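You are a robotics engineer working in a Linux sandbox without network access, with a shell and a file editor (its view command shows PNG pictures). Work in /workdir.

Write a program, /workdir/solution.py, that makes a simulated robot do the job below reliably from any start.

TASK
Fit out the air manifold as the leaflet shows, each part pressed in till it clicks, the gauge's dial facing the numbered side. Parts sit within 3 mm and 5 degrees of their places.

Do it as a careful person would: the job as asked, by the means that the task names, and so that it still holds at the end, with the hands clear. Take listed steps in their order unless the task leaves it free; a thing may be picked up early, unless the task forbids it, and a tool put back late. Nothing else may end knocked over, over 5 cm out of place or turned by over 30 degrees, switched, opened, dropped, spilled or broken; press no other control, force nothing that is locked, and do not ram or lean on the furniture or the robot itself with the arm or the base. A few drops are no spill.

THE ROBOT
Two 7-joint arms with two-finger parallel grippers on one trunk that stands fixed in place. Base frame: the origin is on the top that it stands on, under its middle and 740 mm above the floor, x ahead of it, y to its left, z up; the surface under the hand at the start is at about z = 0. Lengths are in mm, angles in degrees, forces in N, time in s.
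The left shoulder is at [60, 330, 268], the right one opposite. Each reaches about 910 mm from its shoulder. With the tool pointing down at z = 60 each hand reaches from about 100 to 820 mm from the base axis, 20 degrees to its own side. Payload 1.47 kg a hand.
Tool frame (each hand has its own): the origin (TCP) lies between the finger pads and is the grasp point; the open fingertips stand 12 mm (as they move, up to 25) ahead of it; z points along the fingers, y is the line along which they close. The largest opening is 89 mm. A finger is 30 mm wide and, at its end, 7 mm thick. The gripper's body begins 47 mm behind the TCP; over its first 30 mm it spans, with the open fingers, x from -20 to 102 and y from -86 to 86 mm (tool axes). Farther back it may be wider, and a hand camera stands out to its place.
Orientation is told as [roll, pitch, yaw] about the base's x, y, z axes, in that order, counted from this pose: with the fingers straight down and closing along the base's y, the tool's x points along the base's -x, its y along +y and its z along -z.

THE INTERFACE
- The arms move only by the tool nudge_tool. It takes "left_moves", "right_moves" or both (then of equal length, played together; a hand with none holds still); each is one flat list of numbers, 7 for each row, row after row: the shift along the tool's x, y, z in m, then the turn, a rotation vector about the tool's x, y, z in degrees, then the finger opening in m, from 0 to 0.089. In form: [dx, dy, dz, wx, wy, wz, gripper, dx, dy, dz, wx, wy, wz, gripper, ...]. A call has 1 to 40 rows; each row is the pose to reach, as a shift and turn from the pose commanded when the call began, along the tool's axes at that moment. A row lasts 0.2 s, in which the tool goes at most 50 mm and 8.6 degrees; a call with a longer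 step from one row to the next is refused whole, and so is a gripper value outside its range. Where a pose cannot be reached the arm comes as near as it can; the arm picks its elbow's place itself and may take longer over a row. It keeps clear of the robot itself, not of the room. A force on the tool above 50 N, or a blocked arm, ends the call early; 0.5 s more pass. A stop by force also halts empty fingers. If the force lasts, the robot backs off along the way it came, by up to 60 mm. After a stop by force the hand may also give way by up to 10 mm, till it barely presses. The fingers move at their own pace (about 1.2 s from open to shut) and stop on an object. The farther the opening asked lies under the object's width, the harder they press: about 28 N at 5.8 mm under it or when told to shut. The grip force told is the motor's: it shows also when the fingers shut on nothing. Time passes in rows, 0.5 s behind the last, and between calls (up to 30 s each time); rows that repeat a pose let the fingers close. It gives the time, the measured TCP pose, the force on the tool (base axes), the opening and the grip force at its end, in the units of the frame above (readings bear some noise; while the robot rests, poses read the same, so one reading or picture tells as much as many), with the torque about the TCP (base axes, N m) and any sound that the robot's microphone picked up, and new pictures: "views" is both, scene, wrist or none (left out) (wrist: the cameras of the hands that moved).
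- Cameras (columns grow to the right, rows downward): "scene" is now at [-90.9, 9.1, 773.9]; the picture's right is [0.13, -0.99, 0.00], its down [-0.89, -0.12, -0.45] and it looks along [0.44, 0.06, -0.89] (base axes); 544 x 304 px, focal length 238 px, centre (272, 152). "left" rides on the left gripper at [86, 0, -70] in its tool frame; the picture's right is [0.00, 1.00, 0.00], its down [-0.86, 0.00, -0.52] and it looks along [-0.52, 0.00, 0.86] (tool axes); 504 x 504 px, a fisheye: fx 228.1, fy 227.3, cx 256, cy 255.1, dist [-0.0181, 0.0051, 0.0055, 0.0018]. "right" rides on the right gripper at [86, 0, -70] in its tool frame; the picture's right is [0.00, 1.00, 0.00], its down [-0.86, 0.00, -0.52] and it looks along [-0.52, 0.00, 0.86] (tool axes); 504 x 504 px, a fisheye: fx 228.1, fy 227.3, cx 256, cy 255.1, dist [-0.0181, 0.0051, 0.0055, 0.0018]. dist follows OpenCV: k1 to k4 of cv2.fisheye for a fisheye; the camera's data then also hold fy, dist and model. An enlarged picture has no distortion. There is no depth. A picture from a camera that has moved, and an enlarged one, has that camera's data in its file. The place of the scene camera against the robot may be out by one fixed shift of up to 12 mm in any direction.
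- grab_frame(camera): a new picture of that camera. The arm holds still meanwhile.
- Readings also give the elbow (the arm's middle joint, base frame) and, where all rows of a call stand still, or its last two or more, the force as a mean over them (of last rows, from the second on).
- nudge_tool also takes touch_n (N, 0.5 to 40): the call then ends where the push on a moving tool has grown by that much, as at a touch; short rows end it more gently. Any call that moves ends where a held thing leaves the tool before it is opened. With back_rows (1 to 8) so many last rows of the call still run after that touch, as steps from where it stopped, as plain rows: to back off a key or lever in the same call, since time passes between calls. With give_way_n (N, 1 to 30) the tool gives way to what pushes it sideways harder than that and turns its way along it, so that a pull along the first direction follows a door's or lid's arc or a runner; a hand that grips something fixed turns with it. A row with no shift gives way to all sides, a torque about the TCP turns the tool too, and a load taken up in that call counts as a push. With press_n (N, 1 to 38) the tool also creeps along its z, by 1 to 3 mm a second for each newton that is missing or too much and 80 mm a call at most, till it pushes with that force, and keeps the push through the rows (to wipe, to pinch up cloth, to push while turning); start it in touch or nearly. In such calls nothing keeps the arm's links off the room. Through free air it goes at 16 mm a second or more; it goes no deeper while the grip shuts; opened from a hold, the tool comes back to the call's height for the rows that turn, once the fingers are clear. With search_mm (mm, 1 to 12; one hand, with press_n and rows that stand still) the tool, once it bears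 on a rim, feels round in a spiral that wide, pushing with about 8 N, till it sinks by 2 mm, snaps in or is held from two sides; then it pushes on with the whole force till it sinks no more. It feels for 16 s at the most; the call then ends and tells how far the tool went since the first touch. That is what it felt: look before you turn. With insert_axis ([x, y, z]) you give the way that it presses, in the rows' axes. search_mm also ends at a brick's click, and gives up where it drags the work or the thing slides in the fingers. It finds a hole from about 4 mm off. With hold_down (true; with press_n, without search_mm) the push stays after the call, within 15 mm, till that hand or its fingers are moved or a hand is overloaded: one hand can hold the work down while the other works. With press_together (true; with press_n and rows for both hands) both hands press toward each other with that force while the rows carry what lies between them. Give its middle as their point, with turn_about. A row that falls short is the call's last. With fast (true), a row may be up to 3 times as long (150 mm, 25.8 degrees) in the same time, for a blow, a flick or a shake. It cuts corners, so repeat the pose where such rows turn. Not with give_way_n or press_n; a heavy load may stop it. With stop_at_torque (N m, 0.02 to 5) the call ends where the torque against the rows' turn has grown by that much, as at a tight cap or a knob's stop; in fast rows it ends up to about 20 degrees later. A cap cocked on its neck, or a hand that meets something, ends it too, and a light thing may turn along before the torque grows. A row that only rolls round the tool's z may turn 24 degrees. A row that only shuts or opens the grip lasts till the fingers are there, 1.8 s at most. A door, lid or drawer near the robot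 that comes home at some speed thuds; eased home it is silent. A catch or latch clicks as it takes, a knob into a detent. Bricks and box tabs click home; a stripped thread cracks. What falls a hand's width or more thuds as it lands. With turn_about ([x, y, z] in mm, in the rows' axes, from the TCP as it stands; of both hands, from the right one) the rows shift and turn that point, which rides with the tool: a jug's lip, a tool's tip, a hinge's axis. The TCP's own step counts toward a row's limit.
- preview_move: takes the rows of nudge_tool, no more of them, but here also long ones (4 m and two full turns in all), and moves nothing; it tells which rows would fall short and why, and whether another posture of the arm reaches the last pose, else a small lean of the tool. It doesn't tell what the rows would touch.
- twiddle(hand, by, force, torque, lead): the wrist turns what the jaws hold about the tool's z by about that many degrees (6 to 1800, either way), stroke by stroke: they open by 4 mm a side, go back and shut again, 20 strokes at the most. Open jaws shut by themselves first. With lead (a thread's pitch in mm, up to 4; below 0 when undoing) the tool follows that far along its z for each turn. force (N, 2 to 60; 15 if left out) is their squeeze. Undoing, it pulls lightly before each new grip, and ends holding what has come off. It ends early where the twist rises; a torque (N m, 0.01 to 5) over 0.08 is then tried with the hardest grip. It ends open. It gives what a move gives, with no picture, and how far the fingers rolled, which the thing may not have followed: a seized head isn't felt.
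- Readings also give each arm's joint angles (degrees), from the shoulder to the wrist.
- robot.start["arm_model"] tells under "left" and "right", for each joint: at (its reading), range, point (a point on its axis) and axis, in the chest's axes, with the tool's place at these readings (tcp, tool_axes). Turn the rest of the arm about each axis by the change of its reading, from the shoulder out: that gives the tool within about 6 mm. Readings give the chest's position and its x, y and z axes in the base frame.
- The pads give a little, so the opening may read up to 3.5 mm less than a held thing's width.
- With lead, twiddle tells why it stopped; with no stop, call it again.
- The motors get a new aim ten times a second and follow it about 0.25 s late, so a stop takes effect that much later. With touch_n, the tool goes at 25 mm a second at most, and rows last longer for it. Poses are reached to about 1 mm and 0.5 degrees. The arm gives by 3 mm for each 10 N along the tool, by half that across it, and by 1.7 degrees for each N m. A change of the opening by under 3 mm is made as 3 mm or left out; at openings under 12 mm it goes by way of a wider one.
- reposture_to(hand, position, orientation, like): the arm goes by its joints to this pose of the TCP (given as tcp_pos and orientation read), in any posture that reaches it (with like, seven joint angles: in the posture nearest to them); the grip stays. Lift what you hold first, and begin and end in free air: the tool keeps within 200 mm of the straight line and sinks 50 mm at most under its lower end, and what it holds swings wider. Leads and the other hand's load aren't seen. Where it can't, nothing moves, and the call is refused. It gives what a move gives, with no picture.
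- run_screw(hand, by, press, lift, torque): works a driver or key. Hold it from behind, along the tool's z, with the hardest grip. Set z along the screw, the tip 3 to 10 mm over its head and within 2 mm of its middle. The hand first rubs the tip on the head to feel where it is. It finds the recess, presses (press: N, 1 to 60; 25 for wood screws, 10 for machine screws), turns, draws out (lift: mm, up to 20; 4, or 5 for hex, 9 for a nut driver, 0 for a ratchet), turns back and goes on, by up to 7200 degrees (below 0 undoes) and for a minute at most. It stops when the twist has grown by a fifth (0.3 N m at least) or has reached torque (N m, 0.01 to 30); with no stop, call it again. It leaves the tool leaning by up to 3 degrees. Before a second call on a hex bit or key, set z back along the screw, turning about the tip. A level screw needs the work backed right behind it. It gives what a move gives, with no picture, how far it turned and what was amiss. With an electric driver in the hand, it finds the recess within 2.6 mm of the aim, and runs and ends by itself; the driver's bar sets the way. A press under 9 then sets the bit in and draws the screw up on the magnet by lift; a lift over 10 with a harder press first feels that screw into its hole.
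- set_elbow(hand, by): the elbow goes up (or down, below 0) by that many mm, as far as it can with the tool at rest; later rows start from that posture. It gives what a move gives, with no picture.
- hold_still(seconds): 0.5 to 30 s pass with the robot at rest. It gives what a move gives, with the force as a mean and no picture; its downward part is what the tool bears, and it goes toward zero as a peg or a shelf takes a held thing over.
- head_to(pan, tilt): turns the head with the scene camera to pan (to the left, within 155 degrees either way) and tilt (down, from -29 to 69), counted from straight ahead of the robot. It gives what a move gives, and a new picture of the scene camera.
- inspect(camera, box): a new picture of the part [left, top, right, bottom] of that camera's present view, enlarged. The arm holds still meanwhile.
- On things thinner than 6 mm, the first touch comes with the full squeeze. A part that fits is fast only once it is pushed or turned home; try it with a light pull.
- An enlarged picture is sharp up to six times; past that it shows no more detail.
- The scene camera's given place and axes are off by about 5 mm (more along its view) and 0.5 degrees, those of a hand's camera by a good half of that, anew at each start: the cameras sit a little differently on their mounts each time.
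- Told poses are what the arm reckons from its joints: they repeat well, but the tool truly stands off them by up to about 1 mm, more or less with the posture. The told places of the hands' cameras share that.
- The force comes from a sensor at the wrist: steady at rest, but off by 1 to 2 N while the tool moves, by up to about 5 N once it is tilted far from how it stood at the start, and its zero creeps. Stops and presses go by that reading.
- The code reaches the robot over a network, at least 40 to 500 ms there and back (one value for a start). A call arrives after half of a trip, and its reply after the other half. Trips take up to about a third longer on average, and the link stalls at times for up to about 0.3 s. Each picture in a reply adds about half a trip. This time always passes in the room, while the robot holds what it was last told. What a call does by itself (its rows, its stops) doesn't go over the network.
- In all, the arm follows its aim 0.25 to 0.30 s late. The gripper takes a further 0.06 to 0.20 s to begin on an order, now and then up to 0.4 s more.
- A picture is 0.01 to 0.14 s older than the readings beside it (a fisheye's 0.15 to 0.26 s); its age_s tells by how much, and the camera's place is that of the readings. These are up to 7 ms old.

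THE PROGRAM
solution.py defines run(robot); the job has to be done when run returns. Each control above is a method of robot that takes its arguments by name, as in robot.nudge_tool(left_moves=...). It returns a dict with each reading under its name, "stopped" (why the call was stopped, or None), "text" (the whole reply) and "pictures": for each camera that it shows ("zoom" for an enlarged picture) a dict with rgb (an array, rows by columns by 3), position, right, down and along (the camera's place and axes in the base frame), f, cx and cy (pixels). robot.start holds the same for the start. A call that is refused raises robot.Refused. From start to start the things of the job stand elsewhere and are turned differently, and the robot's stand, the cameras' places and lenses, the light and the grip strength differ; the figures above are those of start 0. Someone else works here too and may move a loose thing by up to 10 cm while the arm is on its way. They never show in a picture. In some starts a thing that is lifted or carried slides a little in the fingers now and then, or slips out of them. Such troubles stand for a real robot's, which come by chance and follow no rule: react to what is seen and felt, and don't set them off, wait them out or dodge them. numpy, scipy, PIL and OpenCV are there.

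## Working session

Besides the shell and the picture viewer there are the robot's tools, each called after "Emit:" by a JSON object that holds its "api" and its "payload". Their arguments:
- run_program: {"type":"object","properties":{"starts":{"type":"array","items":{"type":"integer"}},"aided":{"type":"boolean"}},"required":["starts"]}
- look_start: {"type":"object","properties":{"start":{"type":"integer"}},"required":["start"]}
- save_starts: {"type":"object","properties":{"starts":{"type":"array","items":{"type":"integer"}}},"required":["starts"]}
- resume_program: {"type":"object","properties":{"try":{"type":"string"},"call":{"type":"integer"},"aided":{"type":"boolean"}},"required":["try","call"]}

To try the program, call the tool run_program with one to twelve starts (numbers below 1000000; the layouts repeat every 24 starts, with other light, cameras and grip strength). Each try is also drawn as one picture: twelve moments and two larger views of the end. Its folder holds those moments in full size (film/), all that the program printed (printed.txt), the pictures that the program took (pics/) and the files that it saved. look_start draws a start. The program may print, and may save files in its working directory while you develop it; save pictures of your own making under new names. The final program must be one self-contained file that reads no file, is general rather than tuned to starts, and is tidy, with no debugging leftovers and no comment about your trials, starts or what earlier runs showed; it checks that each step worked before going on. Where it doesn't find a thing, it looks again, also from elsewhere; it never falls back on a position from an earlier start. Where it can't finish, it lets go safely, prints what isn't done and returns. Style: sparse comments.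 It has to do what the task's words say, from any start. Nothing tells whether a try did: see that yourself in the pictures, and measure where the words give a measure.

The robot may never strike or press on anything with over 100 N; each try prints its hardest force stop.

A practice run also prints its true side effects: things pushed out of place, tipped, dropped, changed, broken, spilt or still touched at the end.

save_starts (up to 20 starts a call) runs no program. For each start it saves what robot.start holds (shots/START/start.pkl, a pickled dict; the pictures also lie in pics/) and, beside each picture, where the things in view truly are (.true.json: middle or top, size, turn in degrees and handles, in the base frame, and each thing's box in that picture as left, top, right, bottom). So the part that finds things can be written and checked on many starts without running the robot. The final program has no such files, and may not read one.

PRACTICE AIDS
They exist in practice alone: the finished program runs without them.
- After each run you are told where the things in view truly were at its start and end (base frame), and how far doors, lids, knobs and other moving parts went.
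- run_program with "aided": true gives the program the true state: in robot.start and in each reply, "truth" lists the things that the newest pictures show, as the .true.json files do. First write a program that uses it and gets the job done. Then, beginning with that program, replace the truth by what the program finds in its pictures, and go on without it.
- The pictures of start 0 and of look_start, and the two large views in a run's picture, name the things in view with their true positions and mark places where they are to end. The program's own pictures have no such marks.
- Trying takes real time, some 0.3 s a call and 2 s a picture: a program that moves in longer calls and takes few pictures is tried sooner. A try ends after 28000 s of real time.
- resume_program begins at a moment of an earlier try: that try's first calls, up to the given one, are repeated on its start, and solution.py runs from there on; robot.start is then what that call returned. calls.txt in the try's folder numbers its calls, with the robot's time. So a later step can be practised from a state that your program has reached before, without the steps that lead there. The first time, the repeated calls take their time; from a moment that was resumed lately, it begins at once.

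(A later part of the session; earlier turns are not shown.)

```bash
cd /workdir && cat src/d_xroom.py src/e_hand.py
```

```text
# ---------------------------------------------------------------- what is known of the room

class Room:
    CORNER = np.array([-150.0, -800.0, 0.0])

    def __init__(self):
        self.trunk, self.keep_out, self.fitted, self.loose = [], [], [], []
        self.cards = [slab(pose((1000, 0, 0)), 520, 2000, 0, 160), slab(pose((1000, 0, 0)), 470, 2000, 0, 280)]
        self.block = self.middle = None
        self.first_views, self.first_parts, self.missed = [], [], []
        self.clutter = np.ones((900, 2000), bool)  # the table in 1 mm cells: not known to be bare

    def port(self, number, height):
        """The pose of a part in a port; a gauge so placed faces the numbered side."""
        return self.block @ pose((PORTS[number - 1], 0, height), turn(EZ * 180))

    def block_bodies(self):
        bodies = list(BLOCK)
        for kind, number in self.fitted:
            for body in kind.bodies:
                bodies.append(copy.copy(body))
                bodies[-1].T = inverse(self.block) @ self.port(number, kind.seat) @ body.T
        return bodies

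    def fixtures(self):
        free = [(side, 600 if self.middle is None else max(600, side * self.middle + 850)) for side in (1, -1)]
        walls = [slab(pose((0, side * (y + 500), 0)), 2000, 500, 0, 2000) for side, y in free]
        boxes = self.trunk + self.cards + walls + [slab(pose((1210, 0, 0)), 500, 2000, 0, 2000)]
        if self.block is not None:
            boxes += [slab(self.block, 102, 22.5, 0, BLOCK_TOP), slab(self.block, 102, 36, 0, 5),
                      slab(self.block @ pose((-104, 0, 0)), 5, 9, 0, 28)]
        return boxes + [box for kind, number in self.fitted for box in kind.boxes(self.port(number, kind.seat))]

    def things(self, but=None):
        parts = [part for part in self.loose if part is not but and part.score > 0.45]
        return self.fixtures() + self.keep_out + [box for part in parts for box in part.kind.boxes(part.T)]

    def boxes(self):
        """What a travelling arm stays out of: the known things, and a layer for all the others."""
        if self.middle is None:
            return self.fixtures() + [slab(pose(), 2000, 2000, -200, 115)]
        beside = [slab(pose((0, self.middle + side * 1430, 0)), 2000, 1000, 0, 115) for side in (1, -1)]
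        return self.things() + beside + [slab(pose(), 2000, 2000, -200, 55)]

    def find(self, view, kind, middle, half, step, effort):
        """The parts of one kind that a view shows around a point of the table."""
        area = grid(half, half, step) + middle * (1, 1, 0)
        ground = np.c_[area + 3 * EZ, np.zeros(len(area))]
        area = area[(box_gap(ground[:, None], self.fixtures(), 5.0) > 1) & (area[:, 0] > -60)]
        area = area[view.sees(area + 9 * EZ)] if len(area) else area
        parts = spot(view, kind, area, step, effort) if len(area) else []
        return [part for part in parts if part.resting or not self.foreign(part)]

    def foreign(self, part):
        """Whether something of this colour, and no part of the job, lay there from the start."""
        place = part.middle()
        if any(norm((place - p)[:2]) < 25 for p in self.first_parts):
            return False
        spots = apply(part.T, part.kind.skin)
        for view in self.first_views:
            if view.sees(spots).all():
                shrink, _, paints = view.maps(place, 2.0)
                if sample(paints[part.kind.paint], (view.project(spots)[None] + 0.5) / shrink - 0.5).mean() > 0.15:
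                    return True
        return False

    def misses(self, part):
        """How often a close look has failed to find such a part at its place."""
        return sum(p.kind is part.kind and norm((p.middle() - part.middle())[:2]) < 25 for p in self.missed)

    def note_clutter(self, view, middle, half, but=None):
        edges = view.sharp_edges()
        if but:
            for radius, low, high in but.kind.solids:
                skin = but.kind.skin[(but.kind.skin[:, 2] > low - 0.5) & (but.kind.skin[:, 2] < high + 0.5)]
                edges[view.outline((apply(but.T, skin)[:, None] + 2.5 * heading(np.arange(0, 360, 45))).reshape(-1, 3))] = 0
        cells = np.round(grid(half, half, 1) + middle * (1, 1, 0) - self.CORNER)
        cells = cells[((cells[:, :2] >= 0) & (cells[:, :2] < self.clutter.shape)).all(1)]
        cells = cells[view.sees(cells + self.CORNER + 9 * EZ)]
        column, row = view.project(cells + self.CORNER + 9 * EZ).round().astype(int).T
        width = max(1, int(round(0.8 / view.grain(middle))))
        self.clutter[tuple(cells[:, :2].astype(int).T)] = cv2.dilate(edges.astype("u1"), np.ones((width, width)))[row, column]

    def mark_clutter(self, place, half):
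        x, y = np.round(place - self.CORNER)[:2].astype(int)
        self.clutter[max(0, x - half):x + half, max(0, y - half):y + half] = True

    def elbow_room(self, points):
        """How far each point is, seen from above, from anything that lies on the table."""
        free = cv2.distanceTransform((~self.clutter).astype("u1"), cv2.DIST_L2, 5)
        cells = np.clip(np.round(points - self.CORNER)[..., :2], 0, np.subtract(free.shape, 1)).astype(int)
        return free[cells[..., 0], cells[..., 1]]


# ---------------------------------------------------------------- grasps

# `use` is "head" for a hold that can insert the part, "stem" for one that can hand it over, else "move".
Grasp = namedtuple("Grasp", "T width opening use cost")


def centred(kind, T, width):
    """A part's pose in the tool frame once the pads have closed on it."""
    axis = T[:3, 2]
    if abs(axis[1]) > 0.8:
        return shifted(T, -apply(T, kind.middle)[1] * EY)
    held = np.array([0, 0, tip_depth(width) - 6])
    pivot = T[:3, 3] + axis * np.clip((held - T[:3, 3]) @ axis, 0, kind.length)
    R = swing(axis, axis * (1, 0, 1))
    if kind is GAUGE and abs(T[1, 1]) > 0.8:
        R = swing(R @ T[:3, 1], EY * np.sign(T[1, 1])) @ R
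    elif kind is GAUGE and width > 30:
        pivot, R = apply(T @ DIAL, 10 * EZ), np.eye(3)
    return pose(pivot * (1, 0, 1) + R @ (T[:3, 3] - pivot), R @ T[:3, :3])


def grasp_at(tip, R, width, use, cost, floor=2.0):
    """Grasps with the middle of the fingertips at `tip`, raised to keep their corners off the table."""
    grasps = []
    for gap, extra in ((5.0, 0.0), (2.5, 1.5)):
        sag = PAD * abs(R[2, 0]) + (width / 2 + gap + 7) * abs(R[2, 1])
        raised = tip + EZ * max(0.0, floor + sag - tip[2])
        grasps.append(Grasp(pose(raised - tip_depth(width) * R[:, 2], R), width, width + 2 * gap, use, cost + extra))
    return grasps


def end_grasps(part):
    """Holds along the axis of a part that stands on one of its ends."""
    kind, T = part.kind, part.T
    upright = T[2, 2] > 0
    depth, width = (kind.hold, kind.width) if upright else (min(kind.neck - 2, 15), 2 * kind.solids[0][0])
    down = -T[:3, 2] * np.sign(T[2, 2])
    rolls = (0, 180) if kind is GAUGE else range(0, 360, 15)
    grasps = []
    for roll in rolls:
        R = axes(down, T[:3, :3] @ heading(roll))
        for aside, tilt, higher in ((0, 0, 0), (4, 0, 0), (-4, 0, 0), (9, 0, 0), (-9, 0, 0), (0, 0, 3.5),
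                                    (0, 15, 0), (0, -15, 0), (0, 30, 0), (0, -30, 0), (3, 43, 0), (5, 52, 0)):
            use = ("head" if upright else "stem") if abs(aside) < 5 and not tilt and angle(down, -EZ) < 8 else "move"
            tip = apply(T, EZ * depth) + aside * R[:, 0] - higher * down
            grasps += grasp_at(tip, R @ turn(EY * tilt), width, use, abs(aside) / 2 + abs(tilt) / 6 + 2 * higher)
    return grasps


def side_grasps(part):
    """Holds from above on a part that lies on its side."""
    kind, T = part.kind, part.T
    (stem, _, neck), (head, shoulder, length) = kind.solids[0], kind.solids[-1]
    thickest = max(r for r, _, _ in kind.solids)
    reach = min(neck - 4, kind.hold - 4)
    holds = [(reach - PAD, 0, 2 * stem, "stem", 0), (reach - PAD - 5, 0, 2 * stem, "stem", 3)]
    if kind is GAUGE:
        holds += [(54.5, yaw, 39.2, "move", 0) for yaw in range(-45, 46, 15)]
    else:
        holds += [(length / 2, 0, 2 * thickest, "move", 0), (length + 3, 0, 2 * head, "move", 2)]
        holds += [(length / 2, 90, length, "move", 3)]
    grasps = []
    for height, yaw, width, use, cost in holds:
        middle = apply(T, EZ * height)
        for flip in (0, 180):
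            level = axes(-EZ, heading(yaw_of(T[:3, 2]) + yaw + flip))
            for tilt, lean, aside in ((0, 0, 0), (12, 0, 0), (-12, 0, 0), (0, 14, 0), (0, -14, 0), (0, 0, 9), (0, 0, -9),
                                      (30, 0, 0), (-30, 0, 0), (43, 0, 0), (52, 0, 0), (30, 14, 0), (30, -14, 0)):
                R = level @ turn(EY * tilt) @ turn(EX * lean)
                towards_camera = T[:3, 2] @ R[:, 0] > 0 > T[:3, 2] @ R[:, 2] + 0.05
                if (not aside or yaw == 90 or width > 30) and (use == "move" or abs(tilt) < 20 and not towards_camera):
                    deep = apply(T, EZ * np.clip(height, 0, length))[2] - middle[2] - (2.5 if width > 30 else 6.5)
                    tip = middle - deep * R[:, 2] + aside * R[:, 0]
                    grasps += grasp_at(tip, R, width, use, cost + abs(tilt) / 4 + abs(lean) / 3 + abs(aside) / 4)
    return grasps


def free_grasps(part, room, seen):
    """The grasps that keep clear of the room, with what they risk added to their cost."""
    grasps = end_grasps(part) if abs(part.T[2, 2]) > 0.75 else side_grasps(part)
    poses = np.array([g.T for g in grasps])
    fingers = np.array([apply(g.T, finger_spheres(g.opening)[:, :3]) for g in grasps])
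    fingers = np.dstack([fingers, np.broadcast_to(finger_spheres(0)[:, 3], fingers.shape[:2])])
    things = room.things(part)
    finger_gap = box_gap(fingers, things, 4.0)
    palm_gap = np.minimum(box_gap(carried(poses, PALM), things + [slab(pose(), 2000, 2000, -200, 24)], 25.0),
                          box_gap(carried(poses @ pose((0, 0, -40)), PALM), things, 25.0))
    risk = np.maximum(0, 1 - finger_gap / 4) * 8 + np.maximum(0, 1 - palm_gap / 25) ** 2 * 12
    if seen:
        swept = np.array([apply(g.T, [(x, y * g.opening / 2, tip_depth(g.opening))
                                      for x in np.linspace(-14, 14, 11) for y in np.linspace(-1, 1, 11)]) for g in grasps])
        swept = np.concatenate([fingers, np.dstack([swept, np.zeros(swept.shape[:2])])], 1)
        above = np.maximum(0, swept[..., 2] - BOARD)
        room_left = np.hypot(room.elbow_room(swept[..., :3]), 2 * above) - swept[..., 3]
        risk += np.clip(1 - room_left.min(1) / 5, 0, 2) * 6 + np.minimum((room_left < 1).sum(1), 40) * 1.5
    for T in part.spoiled:
        risk += 25 * np.exp(-(norm(poses[:, :3, 3] - T[:3, 3]) / 5) ** 2 - (1 - np.abs(poses[:, :3, 1] @ T[:3, 1])) * 25)
    return [g._replace(cost=g.cost + r) for g, r, a, b in zip(grasps, risk, finger_gap, palm_gap) if a > 0 and b > 5]


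# ---------------------------------------------------------------- moving one hand

class Hand:
    """One arm with its gripper and camera, kept clear of the room and of its partner."""

    def __init__(self, robot, name, room):
        self.robot, self.name, self.room = robot, name, room
        self.arm = Arm(robot.start["arm_model"][name], pose(robot.start["chest position"]))
        self.side = np.sign(self.arm.shoulder[1])
        self.partner = self.load = self.rests = None
        self.clicked = False
        self.correction, self.tint = np.eye(4), None
        self.lens = robot.start["pictures"][name]
        self.random = np.random.default_rng(1)
        self._read(robot.start)
        self.aim, self.opening = self.T, min(self.width, 89.0)
        self.refuge = self.T  # the free pose from which the present straight moves began

    def _read(self, reply):
        turned = Rotation.from_euler("xyz", reply[self.name + "_orientation"], degrees=True).as_matrix()
        self.T = pose(reply[self.name + "_tcp_pos"], turned @ DOWN)
        self.q = np.array(reply[self.name + "_joint angles"], float)
        self.width = reply[self.name + "_grip_width"]
        self.force = np.array(reply[self.name + "_force"], float)

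    def call(self, control, **arguments):
        try:
            reply = getattr(self.robot, control)(**arguments)
        except self.robot.Refused as refusal:
            raise Refusal(f"{control} was refused: {refusal}") from None
        for hand in (self, self.partner):
            if hand.name + "_orientation" in reply:
                hand._read(reply)
        self.clicked |= any(line.startswith("heard") and ("snap" in line or "click" in line)
                            for line in reply["text"].splitlines())
        for hand in (self, self.partner):
            if hand.load and hand.width < hand.opening + 1.5:
                part, hand.load, self.aim = hand.load, None, self.T
                raise Lost(f"the {part.kind.name} slipped out of the {hand.name} hand", apply(hand.T, part.middle()))
        return reply

    # Clearances

    def tool_spheres(self, opening=None, stride=1):
        spheres = [PALM, finger_spheres(self.width if opening is None else opening)[::-stride]]
        return np.vstack(spheres + ([self.load.spheres()] if self.load else []))

    def body(self, q=None):
        """The spheres of the links and of the tool in a posture, by default the present one."""
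        links = self.arm.link_spheres(self.arm.frames((self.q if q is None else q)[None]))
        return np.concatenate(links, 1), carried((self.T if q is None else self.arm.fk(q))[None], self.tool_spheres())

    def arm_gap(self, Q, partner_q=None):
        """The least gap around the links, less what the controller keeps free; the tool's own is judged elsewhere."""
        frames = self.arm.frames(Q)
        links = self.arm.link_spheres(frames)
        tool = carried(frames[:, 6] @ self.arm.tool, self.tool_spheres(stride=4))
        outer = np.concatenate(links[2:], 1)
        partner_links, partner_tool = self.partner.body(partner_q)
        robot = [sphere_gap(np.concatenate(links[:4], 1), tool),
                 sphere_gap(np.concatenate(links[:2], 1), np.concatenate(links[4:], 1)),
                 sphere_gap(outer, np.concatenate([partner_links, partner_tool[:, :len(PALM)]], 1)),
                 sphere_gap(tool, partner_links)]
        return np.minimum(box_gap(outer, self.room.boxes(), 60.0), np.min(robot, 0) - 16)

    def tool_gap(self, T):
        tool = carried(T, self.tool_spheres())
        return np.minimum(box_gap(tool, self.room.boxes()), sphere_gap(tool, self.partner.body()[1]))

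    def _slack(self, Q):
        return np.minimum(self.arm_gap(Q), self.tool_gap(self.arm.frames(Q)[:, 6] @ self.arm.tool)) - 18

    # Planning

    def postures(self, ways, costs, partner_q=None, seeds=6):
        """Ranks postures from which the tool can follow one of the ways, each a few poses in a row."""
        if not len(ways):
            return []
        ways = np.asarray(ways)
        starts = np.concatenate([self.arm.seeds(ways[:, 0], seeds), np.tile(self.q, (len(ways), 1, 1))], 1)
        index = np.repeat(np.arange(len(ways)), seeds + 1)
        begin = Q = starts.reshape(-1, 7)
        worst = np.zeros(len(Q))
        for step in range(ways.shape[1]):
            after, good = self.arm.ik(ways[index, step], Q)
            if step == 0:
                begin = after
            else:
                good &= np.abs(after - Q).max(1) < 40
            Q, begin, index, worst = after[good], begin[good], index[good], worst[good]
            if not len(Q):
                return []
            worst = np.maximum(worst, self._strain(Q, partner_q))
        total = np.asarray(costs)[index] + worst + np.abs(begin - self.q).max(1) / 60
        return [Plan(total[i], index[i], begin[i]) for i in np.argsort(total) if np.isfinite(total[i])]

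    def prospect(self, ways, costs):
        """The cost of the best way once the partner has gone to rest."""
        plans = self.postures(ways, costs, self.partner.rests[0])
        return plans[0].cost if plans else np.inf

    def _strain(self, Q, partner_q):
        gap = self.arm_gap(Q, partner_q)
        spare = np.minimum(Q - self.arm.low, self.arm.high - Q)
        spare[:, 3] = np.minimum(spare[:, 3] + 8, Q[:, 3] - 20)
        strain = (np.maximum(0, 1 - spare / 30) ** 2).sum(1) * 12 + np.clip(1 - Q[:, 5] / 25, 0, 1.2) * 4
        strain += np.maximum(0, -55 - Q[:, 1]) / 4 + np.maximum(0, np.abs(Q[:, 2]) - 60) / 15
        return np.where(gap > 10, strain + np.maximum(0, 1 - gap / 50) ** 2 * 14, np.inf)

    def choose_rests(self):
        """Searches for postures that keep the arm back and aside from where its partner works."""
        usual = np.array([70, -20, -100, 110, -15, 100, 0])
        inward, Q = unit([1, -self.side, 0]), usual[None]
        for spread in (35, 20, 10):
            Q = Q[self.random.integers(len(Q), size=600)] + self.random.normal(0, spread, (600, 7))
            Q = np.clip(Q, self.arm.low + 20, self.arm.high - 20)
            frames = self.arm.frames(Q)
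            T = frames[:, 6] @ self.arm.tool
            spheres = np.concatenate(self.arm.link_spheres(frames)[1:] + [carried(T, self.tool_spheres(stride=8))], 1)
            reach = ((spheres[..., :3] - self.arm.shoulder) @ inward + spheres[..., 3]).max(1)
            gap = np.minimum(box_gap(spheres[:, 8:], self.room.boxes()), self.arm_gap(Q))
            costs = reach / 12 + norm(Q - usual) / 12 + np.maximum(0, 30 - gap)
            costs += np.maximum(0, np.abs(T[:, 2, 3] - 430) - 70) / 5 + np.maximum(0, -200 - spheres[..., 0].min(1)) / 5
            costs += np.maximum(0, np.abs(spheres[..., 1]).max(1) - 640) / 10
            Q = Q[np.argsort(costs)[:6]]
        self.rests = Q

    def _route(self, goal):
        """Lazy search for a chain of straight joint moves through postures drawn around the direct one."""
        nodes = np.array([self.q, goal])
        ends = np.minimum(self._slack(nodes) - 2, 0)

        def free(a, b):
            Q = np.linspace(nodes[a], nodes[b], int(np.abs(nodes[b] - nodes[a]).max() / 1.5) + 3)
            near = np.abs(Q[:, None] - nodes[:2]).max(-1) < 15
            need = (near * ends).min(1)
            return all((self._slack(Q[s]) >= need[s]).all() for s in (slice(2, None, 8), slice(None)))

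        for spread in (0, 12, 25, 45, 70):
            if spread:
                share = self.random.choice([0, 0, 0.3, 0.5, 0.7, 1, 1], (200, 1))
                drawn = self.q + share * (goal - self.q) + self.random.normal(0, spread, (200, 7))
                drawn = np.clip(drawn, self.arm.low + 12, self.arm.high - 12)
                nodes = np.vstack([nodes[:2], nodes[2::3], drawn[self._slack(drawn) > 8]])
            apart = norm((nodes[:, None] - nodes) * (1, 1, 0.8, 0.8, 0.5, 0.5, 0.3)) + 10
            queue, came_from, tests = [(0.0, 0.0, 0, 0)], {}, 0
            while queue and tests < 350 and 1 not in came_from:
                _, length, node, before = heapq.heappop(queue)
                if node in came_from:
                    continue
                tests += 1
                if node == 0 or free(before, node):
                    came_from[node] = before
                    for n in range(len(nodes)):
                        if n not in came_from:
                            further = length + apart[node, n]
                            heapq.heappush(queue, (further + 1.5 * apart[n, 1], further, n, node))
            if 1 in came_from:
                path = [1]
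                while came_from[path[-1]]:
                    path.append(came_from[path[-1]])
                return nodes[path[::-1]]
        raise Trouble("no free way for the arm")

    # Moves

    def travel(self, goal):
        for corner in self._route(goal):
            path = self.arm.frames(np.linspace(self.q, corner, 9))[:, 6] @ self.arm.tool
            legs = max((np.abs(corner - self.q) / (60, 45, 70, 55, 80, 70, 180)).max(),
                       norm(np.diff(path[:, :3, 3], axis=0)).sum() / 350)
            for q in np.linspace(self.q, corner, int(legs) + 2)[1:]:
                self._leg(q, 2)

    def _leg(self, q, splits):
        T = self.arm.fk(q)
        angles = Rotation.from_matrix(T[:3, :3] @ DOWN).as_euler("xyz", degrees=True)
        self.refuge = None
        try:
            reply = self.call("reposture_to", hand=self.name, position=T[:3, 3].tolist(), orientation=angles.tolist(),
                              like=q.tolist())
        except Refusal:
            if not splits:
                raise
            self._leg((self.q + q) / 2, splits - 1)
            return self._leg(q, 0)
        self._arrive(T, reply)
        self.refuge = self.aim
        if reply["stopped"] or np.abs(self.q - q).max() > 30:
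            raise Trouble("the arm did not get where it was sent")

    def go(self, ways, costs):
        """Travels to the first pose of the best way that the arm can follow; returns that way's index."""
        failed, plans = [], self.postures(ways, costs)
        for plan in plans:
            fresh = all(np.abs(plan.q - f.q).max() > 15 for f in failed) and [f.way for f in failed].count(plan.way) < 2
            if fresh and len(failed) < 6 and plan.cost < plans[0].cost + 12:
                with excused():
                    self.travel(plan.q)
                    if len(ways[plan.way]) == 1 or self._can_follow(ways[plan.way][1:]):
                        return plan.way
                failed.append(plan)
        raise Trouble(f"the {self.name} hand cannot get there")

    def _row(self, T):
        change = inverse(self.aim) @ T
        return np.r_[change[:3, 3] / 1000, turn_vector(change[:3, :3])]

    def _can_follow(self, poses):
        rows = [float(v) for T in poses for v in (*self._row(T), self.opening / 1000)]
        return "fall short" not in self.call("preview_move", **{self.name + "_moves": rows})["text"]

    def _arrive(self, T, reply):
        self.aim = T if not reply["stopped"] and norm(T[:3, 3] - self.T[:3, 3]) < 2 else self.T

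    def move(self, T, step=25.0, rest=1, **options):
        """One straight move of the tool; returns the reply."""
        row = self._row(T)
        count = int(max(1, np.ceil(norm(row[:3]) * 1000 / step), np.ceil(norm(row[3:]) / 6)))
        rows = [float(v) for i in range(1, count + rest + 1) for v in (*row * min(i / count, 1), self.opening / 1000)]
        reply = self.call("nudge_tool", **{self.name + "_moves": rows}, **options)
        self._arrive(T, reply)
        return reply

    def slide(self, T):
        """A straight move that has to arrive."""
        for _ in range(2):
            stopped = self.move(T)["stopped"]
            if not stopped and norm(self.T[:3, 3] - T[:3, 3]) < 2.5:
                return
            if stopped or norm(self.force) > 8:
                break
        raise Trouble(f"the {self.name} hand was held up")

    def withdraw(self, T=None):
        """Slides straight to a free pose, by default the one that the hand came from; else up, or backwards."""
        T = self.refuge if T is None else T
        if T is None or norm(T[:3, 3] - self.T[:3, 3]) < 3:
            return
        self.refuge = T
        for goal in (T, shifted(self.T, EZ * max(T[2, 3] - self.T[2, 3], 20)), self.T @ pose((0, 0, -60))):
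            if not self.move(goal)["stopped"] and norm(self.T[:3, 3] - goal[:3, 3]) < 12:
                self.refuge = self.aim
                return
        self.refuge = None
        raise Trouble(f"the {self.name} hand was held up")

    def feel(self, T, force, step=4.0):
        """Moves slowly towards the pose till it touches something; returns how far it stopped short."""
        way = unit(T[:3, 3] - self.T[:3, 3])
        self.move(T, step=step, touch_n=force)
        self.aim = self.T
        return float((T[:3, 3] - self.T[:3, 3]) @ way)

    def _bear_down(self, **options):
        self.call("nudge_tool", **{self.name + "_moves": [0, 0, 0, 0, 0, 0, self.opening / 1000] * 6},
                  insert_axis=(-self.T[2, :3]).tolist(), **options)
        self.aim = self.T
        log("   bear", options, self.T[:3, 3], self.force, self.clicked)  #DEV

    def seek(self, force, width):
        """Feels round for the hole under the held part, then pushes the part in."""
        self._bear_down(press_n=force, search_mm=width)

    def press(self, force):
        """Pushes straight down, giving way sideways, and eases off again. Returns the height that it sank to."""
        self._bear_down(press_n=force, give_way_n=3)
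        lowest = self.T
        self.move(shifted(lowest, EZ * YIELD * max(self.force[2], 0)), step=4.0, give_way_n=2)
        self.aim = self.T
        return lowest[2, 3]

    def grip(self, opening):
        opening = float(np.clip(opening, 0, 89))
        rows = 2 + int(abs(opening - self.width) / 20)
        self.opening = opening
        self.move(self.aim, rest=rows)

    def take(self, kind, T, width):
        """Closes on a part that lies at this pose between the fingers."""
        self.grip(width - 7)
        log("   take", kind.name, width, self.width, self.force)  #DEV
        if not width - 3.8 < self.width < 1.1 * width + 1.3:
            raise Trouble(f"the {kind.name} is not between the fingers")
        self.load = Part(kind, centred(kind, inverse(self.T) @ T, self.width))

    def let_go(self, gap=3.5):
        self.load = None
        self.grip(self.width + 1 + 2 * gap)

    def park(self):
        for q in self.rests:
            if np.abs(self.rests - self.q).max(1).min() > 15:
                with excused():
                    self.travel(q)
        if np.abs(self.rests - self.q).max(1).min() > 15:
            raise Trouble(f"the {self.name} arm cannot get out of the way")

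    # Pictures

    def look(self, middle, half, frame=np.eye(4)):
        """An enlarged picture that takes in `half` mm on all sides of a place, its camera told in a given frame."""
        middle = apply(inverse(self.T @ CAMERA), middle)
        p = middle + half * heading(np.arange(0, 360, 45)) @ axes(middle, EX).T
        pixels = unit(p[:, :2]) * np.radians(angle(p, EZ))[:, None] * self.lens["f"] + (self.lens["cx"], self.lens["cy"])
        size = len(self.lens["rgb"])
        half = np.clip(np.ptp(pixels, axis=0).max() / 2, size / 12, size / 2)
        middle = np.clip((pixels.min(0) + pixels.max(0)) / 2, half, size - half)
        reply = self.call("inspect", camera=self.name, box=[int(round(v)) for v in (*middle - half, *middle + half)])
        return View(reply["pictures"]["zoom"], inverse(frame) @ self.T @ self.correction @ inverse(self.T), self.tint)

    def mask(self, view):
        """Marks what the robot itself hides in a view."""
        for hand in (self, self.partner):
            links, tool = hand.body()
            view.hide(links[0])
            if hand is not self:
                view.hide(tool[0] + (0, 0, 0, 6))
        for finger in np.split(finger_spheres(self.width), 2):
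            corners = finger[:, None, :3] + (finger[:, None, 3:] + 2) * np.vstack([np.eye(3), -np.eye(3)])
            view.usable[view.outline(apply(self.T, corners.reshape(-1, 3)))] = 0
        view.usable[view.outline(apply(self.T, [(x, y, -45) for x in (-30, 26) for y in (-60, 60)]))] = 0
        return view
```

```bash
cd /workdir && sed -n 1,310p src/f_job.py
```

```text
# ---------------------------------------------------------------- the job

def lifted(hand, T, opening=None):
    """The pose from which the hand comes straight to this one: from above, or at a slant beside the robot's body."""
    room, rises = hand.room, np.arange(0, 140, 7.0)[:, None]
    spheres = carried(T[None], hand.tool_spheres(opening, 2))
    body = room.trunk + room.keep_out
    away = unit(min((T[:3, 3] * (1, 1, 0) - (*foot[:2], 0) for foot in (np.zeros(2), hand.arm.shoulder,
                                                                         hand.partner.arm.shoulder)), key=norm))
    closing = unit(T[:3, 1] * (1, 1, 0))
    away -= 0.75 * closing * (away @ closing)
    for slant in (0, 0.25, 0.5, 0.8, 1.1):
        path = spheres + np.c_[rises * (EZ + slant * away), 0 * rises][:, None]
        gaps = box_gap(path, body)
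        if (gaps > np.minimum(gaps[0] - 1 + rises[:, 0] / 3, 14)).all():
            break
    free = box_gap(path[3:], [box for box in room.boxes() if box not in body]) > 18
    return shifted(T, path[3 + free.argmax() if free.any() else -1, 0, :3] - spheres[0, 0, :3])


def viewpoints(room, point, distance, leans, tilts=(15, 0, 31)):
    """Tool poses, with costs, that put the camera at this distance from a point, above it or leaning aside."""
    poses, costs = [], []
    for lean, towards in [(lean, towards) for lean in leans for towards in range(0, 360, 60 if lean else 360)]:
        aside = turn(heading(towards) * lean)
        eye = point + distance * aside[:, 2]
        if box_gap(chain(10, 25, eye, point + 30 * EZ)[None], room.trunk)[0] > 0:
            for yaw in range(0, 360, 60 if lean else 30):
                for tilt in tilts[:1] if lean else tilts:
                    R = aside @ tool_down(yaw, tilt)
                    poses.append(pose(eye - R @ CAMERA[:3, 3], R))
                    costs.append(lean / 3 + abs(tilt - tilts[0]) / 12)
    return np.array(poses).reshape(-1, 4, 4), np.array(costs)


class Job:
    def __init__(self, robot):
        self.robot, self.room = robot, Room()
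        self.hands = [Hand(robot, name, self.room) for name in HANDS]
        self.hands[0].partner, self.hands[1].partner = self.hands[::-1]
        arms = [hand.arm for hand in self.hands]
        self.room.trunk, self.room.keep_out = trunk_boxes(arms), keep_out_boxes(arms)
        self.busy = None
        self.placed = False  # whether the present part stands in its port, yet to be pressed
        self.block_checked = False
        self.reaches = {}
        self.rounds = 0

    def use(self, hand):
        hand.partner.park()
        self.busy = hand

    def visit(self, point, poses, costs, hands=None):
        """Brings one of the hands to one of the poses."""
        nearest = sorted(self.hands, key=lambda h: norm((h.arm.shoulder - point)[:2]) - 100 * (h is self.busy))
        for hand in hands or nearest:
            clear = box_gap(carried(poses, hand.tool_spheres()), self.room.boxes()) > 15 if len(poses) else []
            if np.isfinite(hand.prospect(poses[clear][:, None], costs[clear])):
                with excused():
                    self.use(hand)
                    hand.go(poses[clear][:, None], costs[clear])
                    return hand
        raise Trouble("no hand can look at that place")

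    # Getting to know the room

    def prepare(self):
        for hand in self.hands:
            hand.choose_rests()
        self.find_block(self.calibrate)
        for hand in self.hands:
            hand.choose_rests()
        self.measure_cards()
        self.survey()

    def find_block(self, examine):
        for pan, tilt in ((0, 62), (25, 55), (-25, 55)):
            for hand in self.hands:
                hand.park()
            view = View(self.hands[0].call("head_to", pan=pan, tilt=tilt)["pictures"]["scene"])
            if pan:
                self.hands[0].call("head_to", pan=0, tilt=62)
            for _, rough in block_places(view)[:2]:
                try:
                    return examine(rough)
                except Trouble as trouble:
                    log("find_block:", trouble)  #DEV
                    continue
        raise Trouble("the manifold block is nowhere to be seen")

    def calibrate(self, rough):
        """Each hand turns about its own axis over the block, which shows how its camera sits."""
        sightings, top = [], apply(rough, BLOCK_TOP * EZ)
        for hand in sorted(self.hands, key=lambda h: -norm(h.arm.shoulder - top)):
            ways, costs = [], []
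            for lean in (0, 20, 35):
                aside = turn(np.cross(EZ, unit((hand.arm.shoulder - top) * (1, 1, 0))) * lean)
                for first in range(0, 360, 45):
                    sweep = [(200, yaw) for yaw in range(0, 181, 30)] + [(170, 180), (140, 180)]
                    sweep += [(110, yaw) for yaw in range(180, -1, -30)]
                    ways.append([pose(top + far * aside[:, 2], aside @ tool_down(first + yaw)) for far, yaw in sweep])
                    costs.append(lean / 10)
            self.use(hand)
            tints = []
            for T in ways[hand.go(ways, costs)][::3]:
                hand.slide(T)
                view = hand.mask(hand.look(top, 115))
                seen, score = fit_block(view, rough, 12 if sightings else 35)
                log("calib", hand.name, round(score, 2))  #DEV
                if score > 0.45 and (not sightings or seen[:3, 0] @ rough[:3, 0] > 0):
                    sightings.append((hand.name, hand.T, view, seen))
                    rough = flat(seen)
                elif not sightings:
                    raise Trouble("that is not the block")
                tints.append(view.tint)
            hand.tint = np.median(tints, 0)
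        corrections, self.room.block, miss = calibrate(sightings)
        log("calib rms", miss, self.room.block[:3, 3], yaw_of(self.room.block[:3, 0]))  #DEV
        for hand in self.hands:
            hand.correction = corrections.get(hand.name, hand.correction)
        self.room.middle = self.room.block[1, 3]

    def measure_block(self, rough):
        top = apply(rough, BLOCK_TOP * EZ)
        self.room.block = rough
        hand = self.visit(top, *viewpoints(self.room, top, 300, (0, 15), (15,)))
        view = hand.mask(hand.look(top, 125))
        seen, score = max((fit_block(view, rough @ pose(R=turn(EZ * flip)), 30, self.room.block_bodies())
                           for flip in (0, 180)), key=lambda f: f[1])
        log("block again", seen[:3, 3], yaw_of(seen[:3, 0]), round(score, 2))  #DEV
        if score < 0.45:
            raise Trouble("that is not the block")
        self.room.block = flat(seen)

    def measure_cards(self):
        """Measures the leaflets behind the work from pairs of pictures, so that the hands can go near them."""
        points = []
        for y in self.room.middle + np.array([330, 0, -330]):
            target = np.array([480, y, 0])
            turns = [turn(EY * -20) @ tool_down(yaw, 15) for yaw in (135, 225, 45, -45, 160, 200, 20, -20)]
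            poses = np.array([pose(target - R @ (CAMERA[:3, 3] + 490 * SIGHT), R) for R in turns])
            hand = self.visit(target, poses, np.array([0, 0, 0, 0, 4, 4, 4, 4]))
            views = [hand.mask(hand.look(target, 380))]
            hand.slide(hand.aim @ pose((0, 55 * np.sign(-hand.aim[0, 1]), 0)))
            views.append(hand.mask(hand.look(target, 380)))
            points.append(stereo(*views))
        cards = standing_cards(np.vstack(points))
        log("cards", [(b.T[:3, 3].round(), b.half[0].round()) for b in cards])  #DEV
        if cards:
            self.room.cards = cards + [slab(pose((1115, 0, 0)), 500, 2000, 0, 280)]

    def survey(self, wanted=None, near=None):
        """Looks over the table from above, from other places each time, till a wanted part newly shows."""
        room, offset = self.room, ((0, 0), (-60, 110), (45, -110))[self.rounds % 3]
        self.rounds += 1
        places = [np.array([x + offset[0], room.middle + y + offset[1], 0.0])
                  for x, y in ((390, 240), (140, 240), (140, 0), (390, 0), (390, -240), (140, -240))]
        if near is not None:
            places = [near * (1, 1, 0)] + sorted(places, key=lambda p: norm(p - near))
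        for place in places:
            try:
                hand = self.visit(place, *viewpoints(room, place, 420, (0, 15), (15,)))
            except Trouble:
                continue
            view = hand.mask(hand.look(place, 185))
            found = [part for kind in ([wanted] if wanted else KINDS)
                     for part in room.find(view, kind, place, 210, 2.0, FALLEN if wanted else RESTING)]
            known = [part.middle() for part in room.loose if part.score > part.kind.sure]
            room.loose = distinct(room.loose + found)
            room.note_clutter(view, place, 170)
            if not wanted:
                room.first_views.append(view)
            elif any(part.score > part.kind.sure + 0.05 + 0.08 * room.misses(part) and all(norm(part.middle() - p) > 20 for p in known)
                     for part in found):
                break
        if not wanted:
            room.first_parts = [part.middle() for part in room.loose if part.score > part.kind.sure]
        log("survey", [(p.kind.name[:5], *p.middle()[:2].round(), round(p.score, 2)) for p in room.loose if p.score > 0.3 and wanted in (None, p.kind)])  #DEV

    # Picking up

    def inserts(self, hand, number):
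        """Whether the hand reaches a port from straight above."""
        port = self.room.port(number, 130)
        key = (hand.name, *np.round(port[:2, 3] / 15))
        if key not in self.reaches:
            ways = [[pose(port[:3, 3] + z * EZ, axes(-EZ, side * port[:3, 0])) for z in (40, -65)] for side in (1, -1)]
            self.reaches[key] = hand.prospect(ways, [0, 0]) < 14
        return self.reaches[key]

    def grasp_ways(self, hand, part, number, seen):
        useful = {"head": self.inserts(hand, number), "stem": self.inserts(hand.partner, number), "move": False}
        grasps = [g._replace(cost=g.cost + (0 if useful[g.use] else 14), use=g.use if useful[g.use] else "move")
                  for g in free_grasps(part, self.room, seen)]
        grasps = sorted(grasps, key=lambda g: g.cost)
        grasps = grasps[:50] + grasps[50::max(1, len(grasps) // 60)]
        return grasps, [[lifted(hand, g.T, g.opening), g.T] for g in grasps]

    def grasp_cost(self, hand, part, number, seen):
        grasps, ways = self.grasp_ways(hand, part, number, seen)
        return hand.prospect(ways, [g.cost for g in grasps]) + 8 * part.balked.count(hand.name)

    def examine(self, hand, part):
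        """Looks closely at a part; returns the view, and the part as it now lies."""
        room, place = self.room, part.middle()
        poses, costs = viewpoints(room, place, 225, (25, 35) if room.misses(part) % 2 else (0, 12, 24))
        if part.kind is GAUGE and part.T[2, 2] > 0.75:
            poses, costs = viewpoints(room, place, 225, (38,))
            costs += 30 * (1 - np.abs(unit((apply(poses, CAMERA[:3, 3][None])[:, 0] - place)[:, :2]) @ part.T[:2, 1]))
        hand = self.visit(place, poses, costs, [hand, hand.partner])
        view = hand.look(place, 58)
        room.loose.remove(part)
        rivals = [kind for kind in (LARGE, SMALL) if part.kind in (LARGE, SMALL)] or [part.kind]
        found = []
        for half, effort in ((30, RESTING), (55, FALLEN), (30, LEANING)):
            found += [p for kind in rivals for p in room.find(view, kind, place, half, 1.2, effort)]
            found = distinct(found)
            log("examine", part.kind.name, [(p.kind.name[:5], p.middle(), round(p.coarse, 2), round(p.fine, 2), round(angle(p.T[:3, 2], EZ))) for p in found[:2]], true(part.kind, found[0].middle() if found else place))  #DEV
            if any(p.kind is part.kind and p.score > p.kind.sure + 0.06 for p in found):
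                break
        found = [p for p in found if p.score > p.kind.sure - 0.03]
        mine = [p for p in found if p.kind is part.kind]
        room.loose = distinct([p for p in room.loose if all(norm(p.middle() - f.middle()) > 10 for f in found)] + found)
        if not mine or mine[0] not in room.loose:
            room.note_clutter(view, place, 55)
            room.missed.append(part)
            text = f"the {part.kind.name} is not where it was seen"
            raise Lost(text, place) if part.score > part.kind.sure else Trouble(text)
        mine[0].spoiled, mine[0].balked = part.spoiled, part.balked
        room.note_clutter(view, place, 55, mine[0])
        return view, mine[0]

    def pick(self, part, number):
        """Picks a part up with the hand and hold that best suit its port."""
        hand = min(self.hands, key=lambda h: self.grasp_cost(h, part, number, False) - 2 * (h is self.busy))
        above, part = self.examine(hand, part)
        part.T = straightened(part)
        costs = {h: self.grasp_cost(h, part, number, True) - 4 * (h is self.busy) for h in self.hands}
        hand = min(costs, key=costs.get)
        if not np.isfinite(costs[hand]):
            part.score *= 0.8
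            raise Trouble(f"no hand can take the {part.kind.name} where it lies")
        views = [above] * (hand is self.busy)
        self.use(hand)
        grasps, ways = self.grasp_ways(hand, part, number, True)
        hand.grip(grasps[0].opening)
        part.balked.append(hand.name)
        index = hand.go(ways, [g.cost for g in grasps])
        part.balked.pop()
        grasp, before = grasps[index], part.T
        log("grasp", hand.name, grasp.use, round(grasp.cost, 1), grasp.opening, costs[hand].round(1))  #DEV

        hand.grip(grasp.opening)
        view = hand.mask(hand.look(part.middle(), part.kind.length / 2 + 12))
        ray = unit(above.eye - part.middle())
        offsets = np.vstack([grid(2.4, 2.4, 1.2) + z * ray for z in np.arange(-6, 19, 1.2)])
        tries = [T for _, T in search(view, part.kind.bodies, [part.T], offsets, 1.2, 3)]
        again = fit(views + [view], part.kind, tries + [part.T], (2, 2, 2, 4, 4, 4))
        if again.lowest() < 0.5:
            again = fit(views + [view], part.kind, [shifted(again.T, -again.lowest() * ray)], (2, 2, 0.1, 1, 1, 2))
        log("second", again.middle(), again.middle() - part.middle(), round(again.score, 2), round(angle(again.T[:3, 2], EZ), 1), true(part.kind, again.middle()))  #DEV
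        across = axes(again.middle() - view.eye, view.T[:3, 0]).T[:2]
        again.T, score = refine([view], part.kind.bodies, again.T, np.hstack([0.5 * across, 0 * across]), 0.8)
        log("   third", round(score, 2), true(part.kind, again.middle()))  #DEV
        if score < 0.33:
            raise Trouble(f"the {part.kind.name} has moved")
        part.T = straightened(again)
        turned = turn_vector(part.T[:3, :3] @ before[:3, :3].T)
        moved = part.middle() - apply(before, part.kind.middle)
        target = nudged(grasp.T, np.r_[moved, turned if grasp.use == "head" else turned * EZ], apply(before, part.kind.middle))
        tips = apply(target, finger_spheres(grasp.width)[:, :3])[:, 2].min()
        target = shifted(target, EZ * max(0, 2.3 - tips))

        part.spoiled.append(target)
        clear = max(8, apply(part.T, part.kind.skin)[:, 2].max() + 8 - tips, 30 - tips)
        out = (ways[index][0] - grasp.T)[:3, 3]
        hand.slide(shifted(target, out * clear / out[2]))
        short = hand.feel(target, 5)
        log("   down", short, hand.T[:3, 3] - target[:3, 3], hand.force)  #DEV
        if short > 2.5:
            raise Trouble(f"the fingers met something beside the {part.kind.name}")
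        hand.take(part.kind, part.T, grasp.width)
        hand.load.use, hand.load.taken = grasp.use, hand.T[:3, :3]
        self.room.loose.remove(part)
        hand.withdraw(lifted(hand, hand.aim))

    def look_in_hand(self, hand):
        """Finds how the part sits between the fingers now; returns the view, told in the tool frame."""
        part = hand.load
        view = hand.look(apply(hand.T, part.middle()), part.kind.length / 2 + 14, hand.T)
        offsets = np.vstack([grid(12, 12, 1.2)[:, (0, 2, 1)] + aside * EY for aside in (-1.2, 0, 1.2)])
        part.T = held_pose(view, part, hand.width, offsets, lambda T: T, 1.2, hand.T[2, :3])
        log("   ", true(part.kind, apply(hand.T, part.middle())))  #DEV
        return view

    # Changing the hold

    def hand_over(self, giver):
        """The other hand takes the part by its head, along its axis."""
        taker, kind = giver.partner, giver.load.kind
        self.look_in_hand(giver)
        stations = [(np.array([x, y, z], float), turn(EZ * azimuth) @ np.array([0, taker.side * np.cos(a), np.sin(a)]))
                    for x in (280, 360) for y in (-90, 0, 90) for z in (150, 220) for azimuth in (-25, 0, 25)
                    for a in np.radians((0, 25, 50))]
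        ways, costs, chosen = [], [], []
        for point, axis in stations:
            R = swing(giver.load.T[:3, 2], axis)
            for roll in range(0, 360, 30):
```

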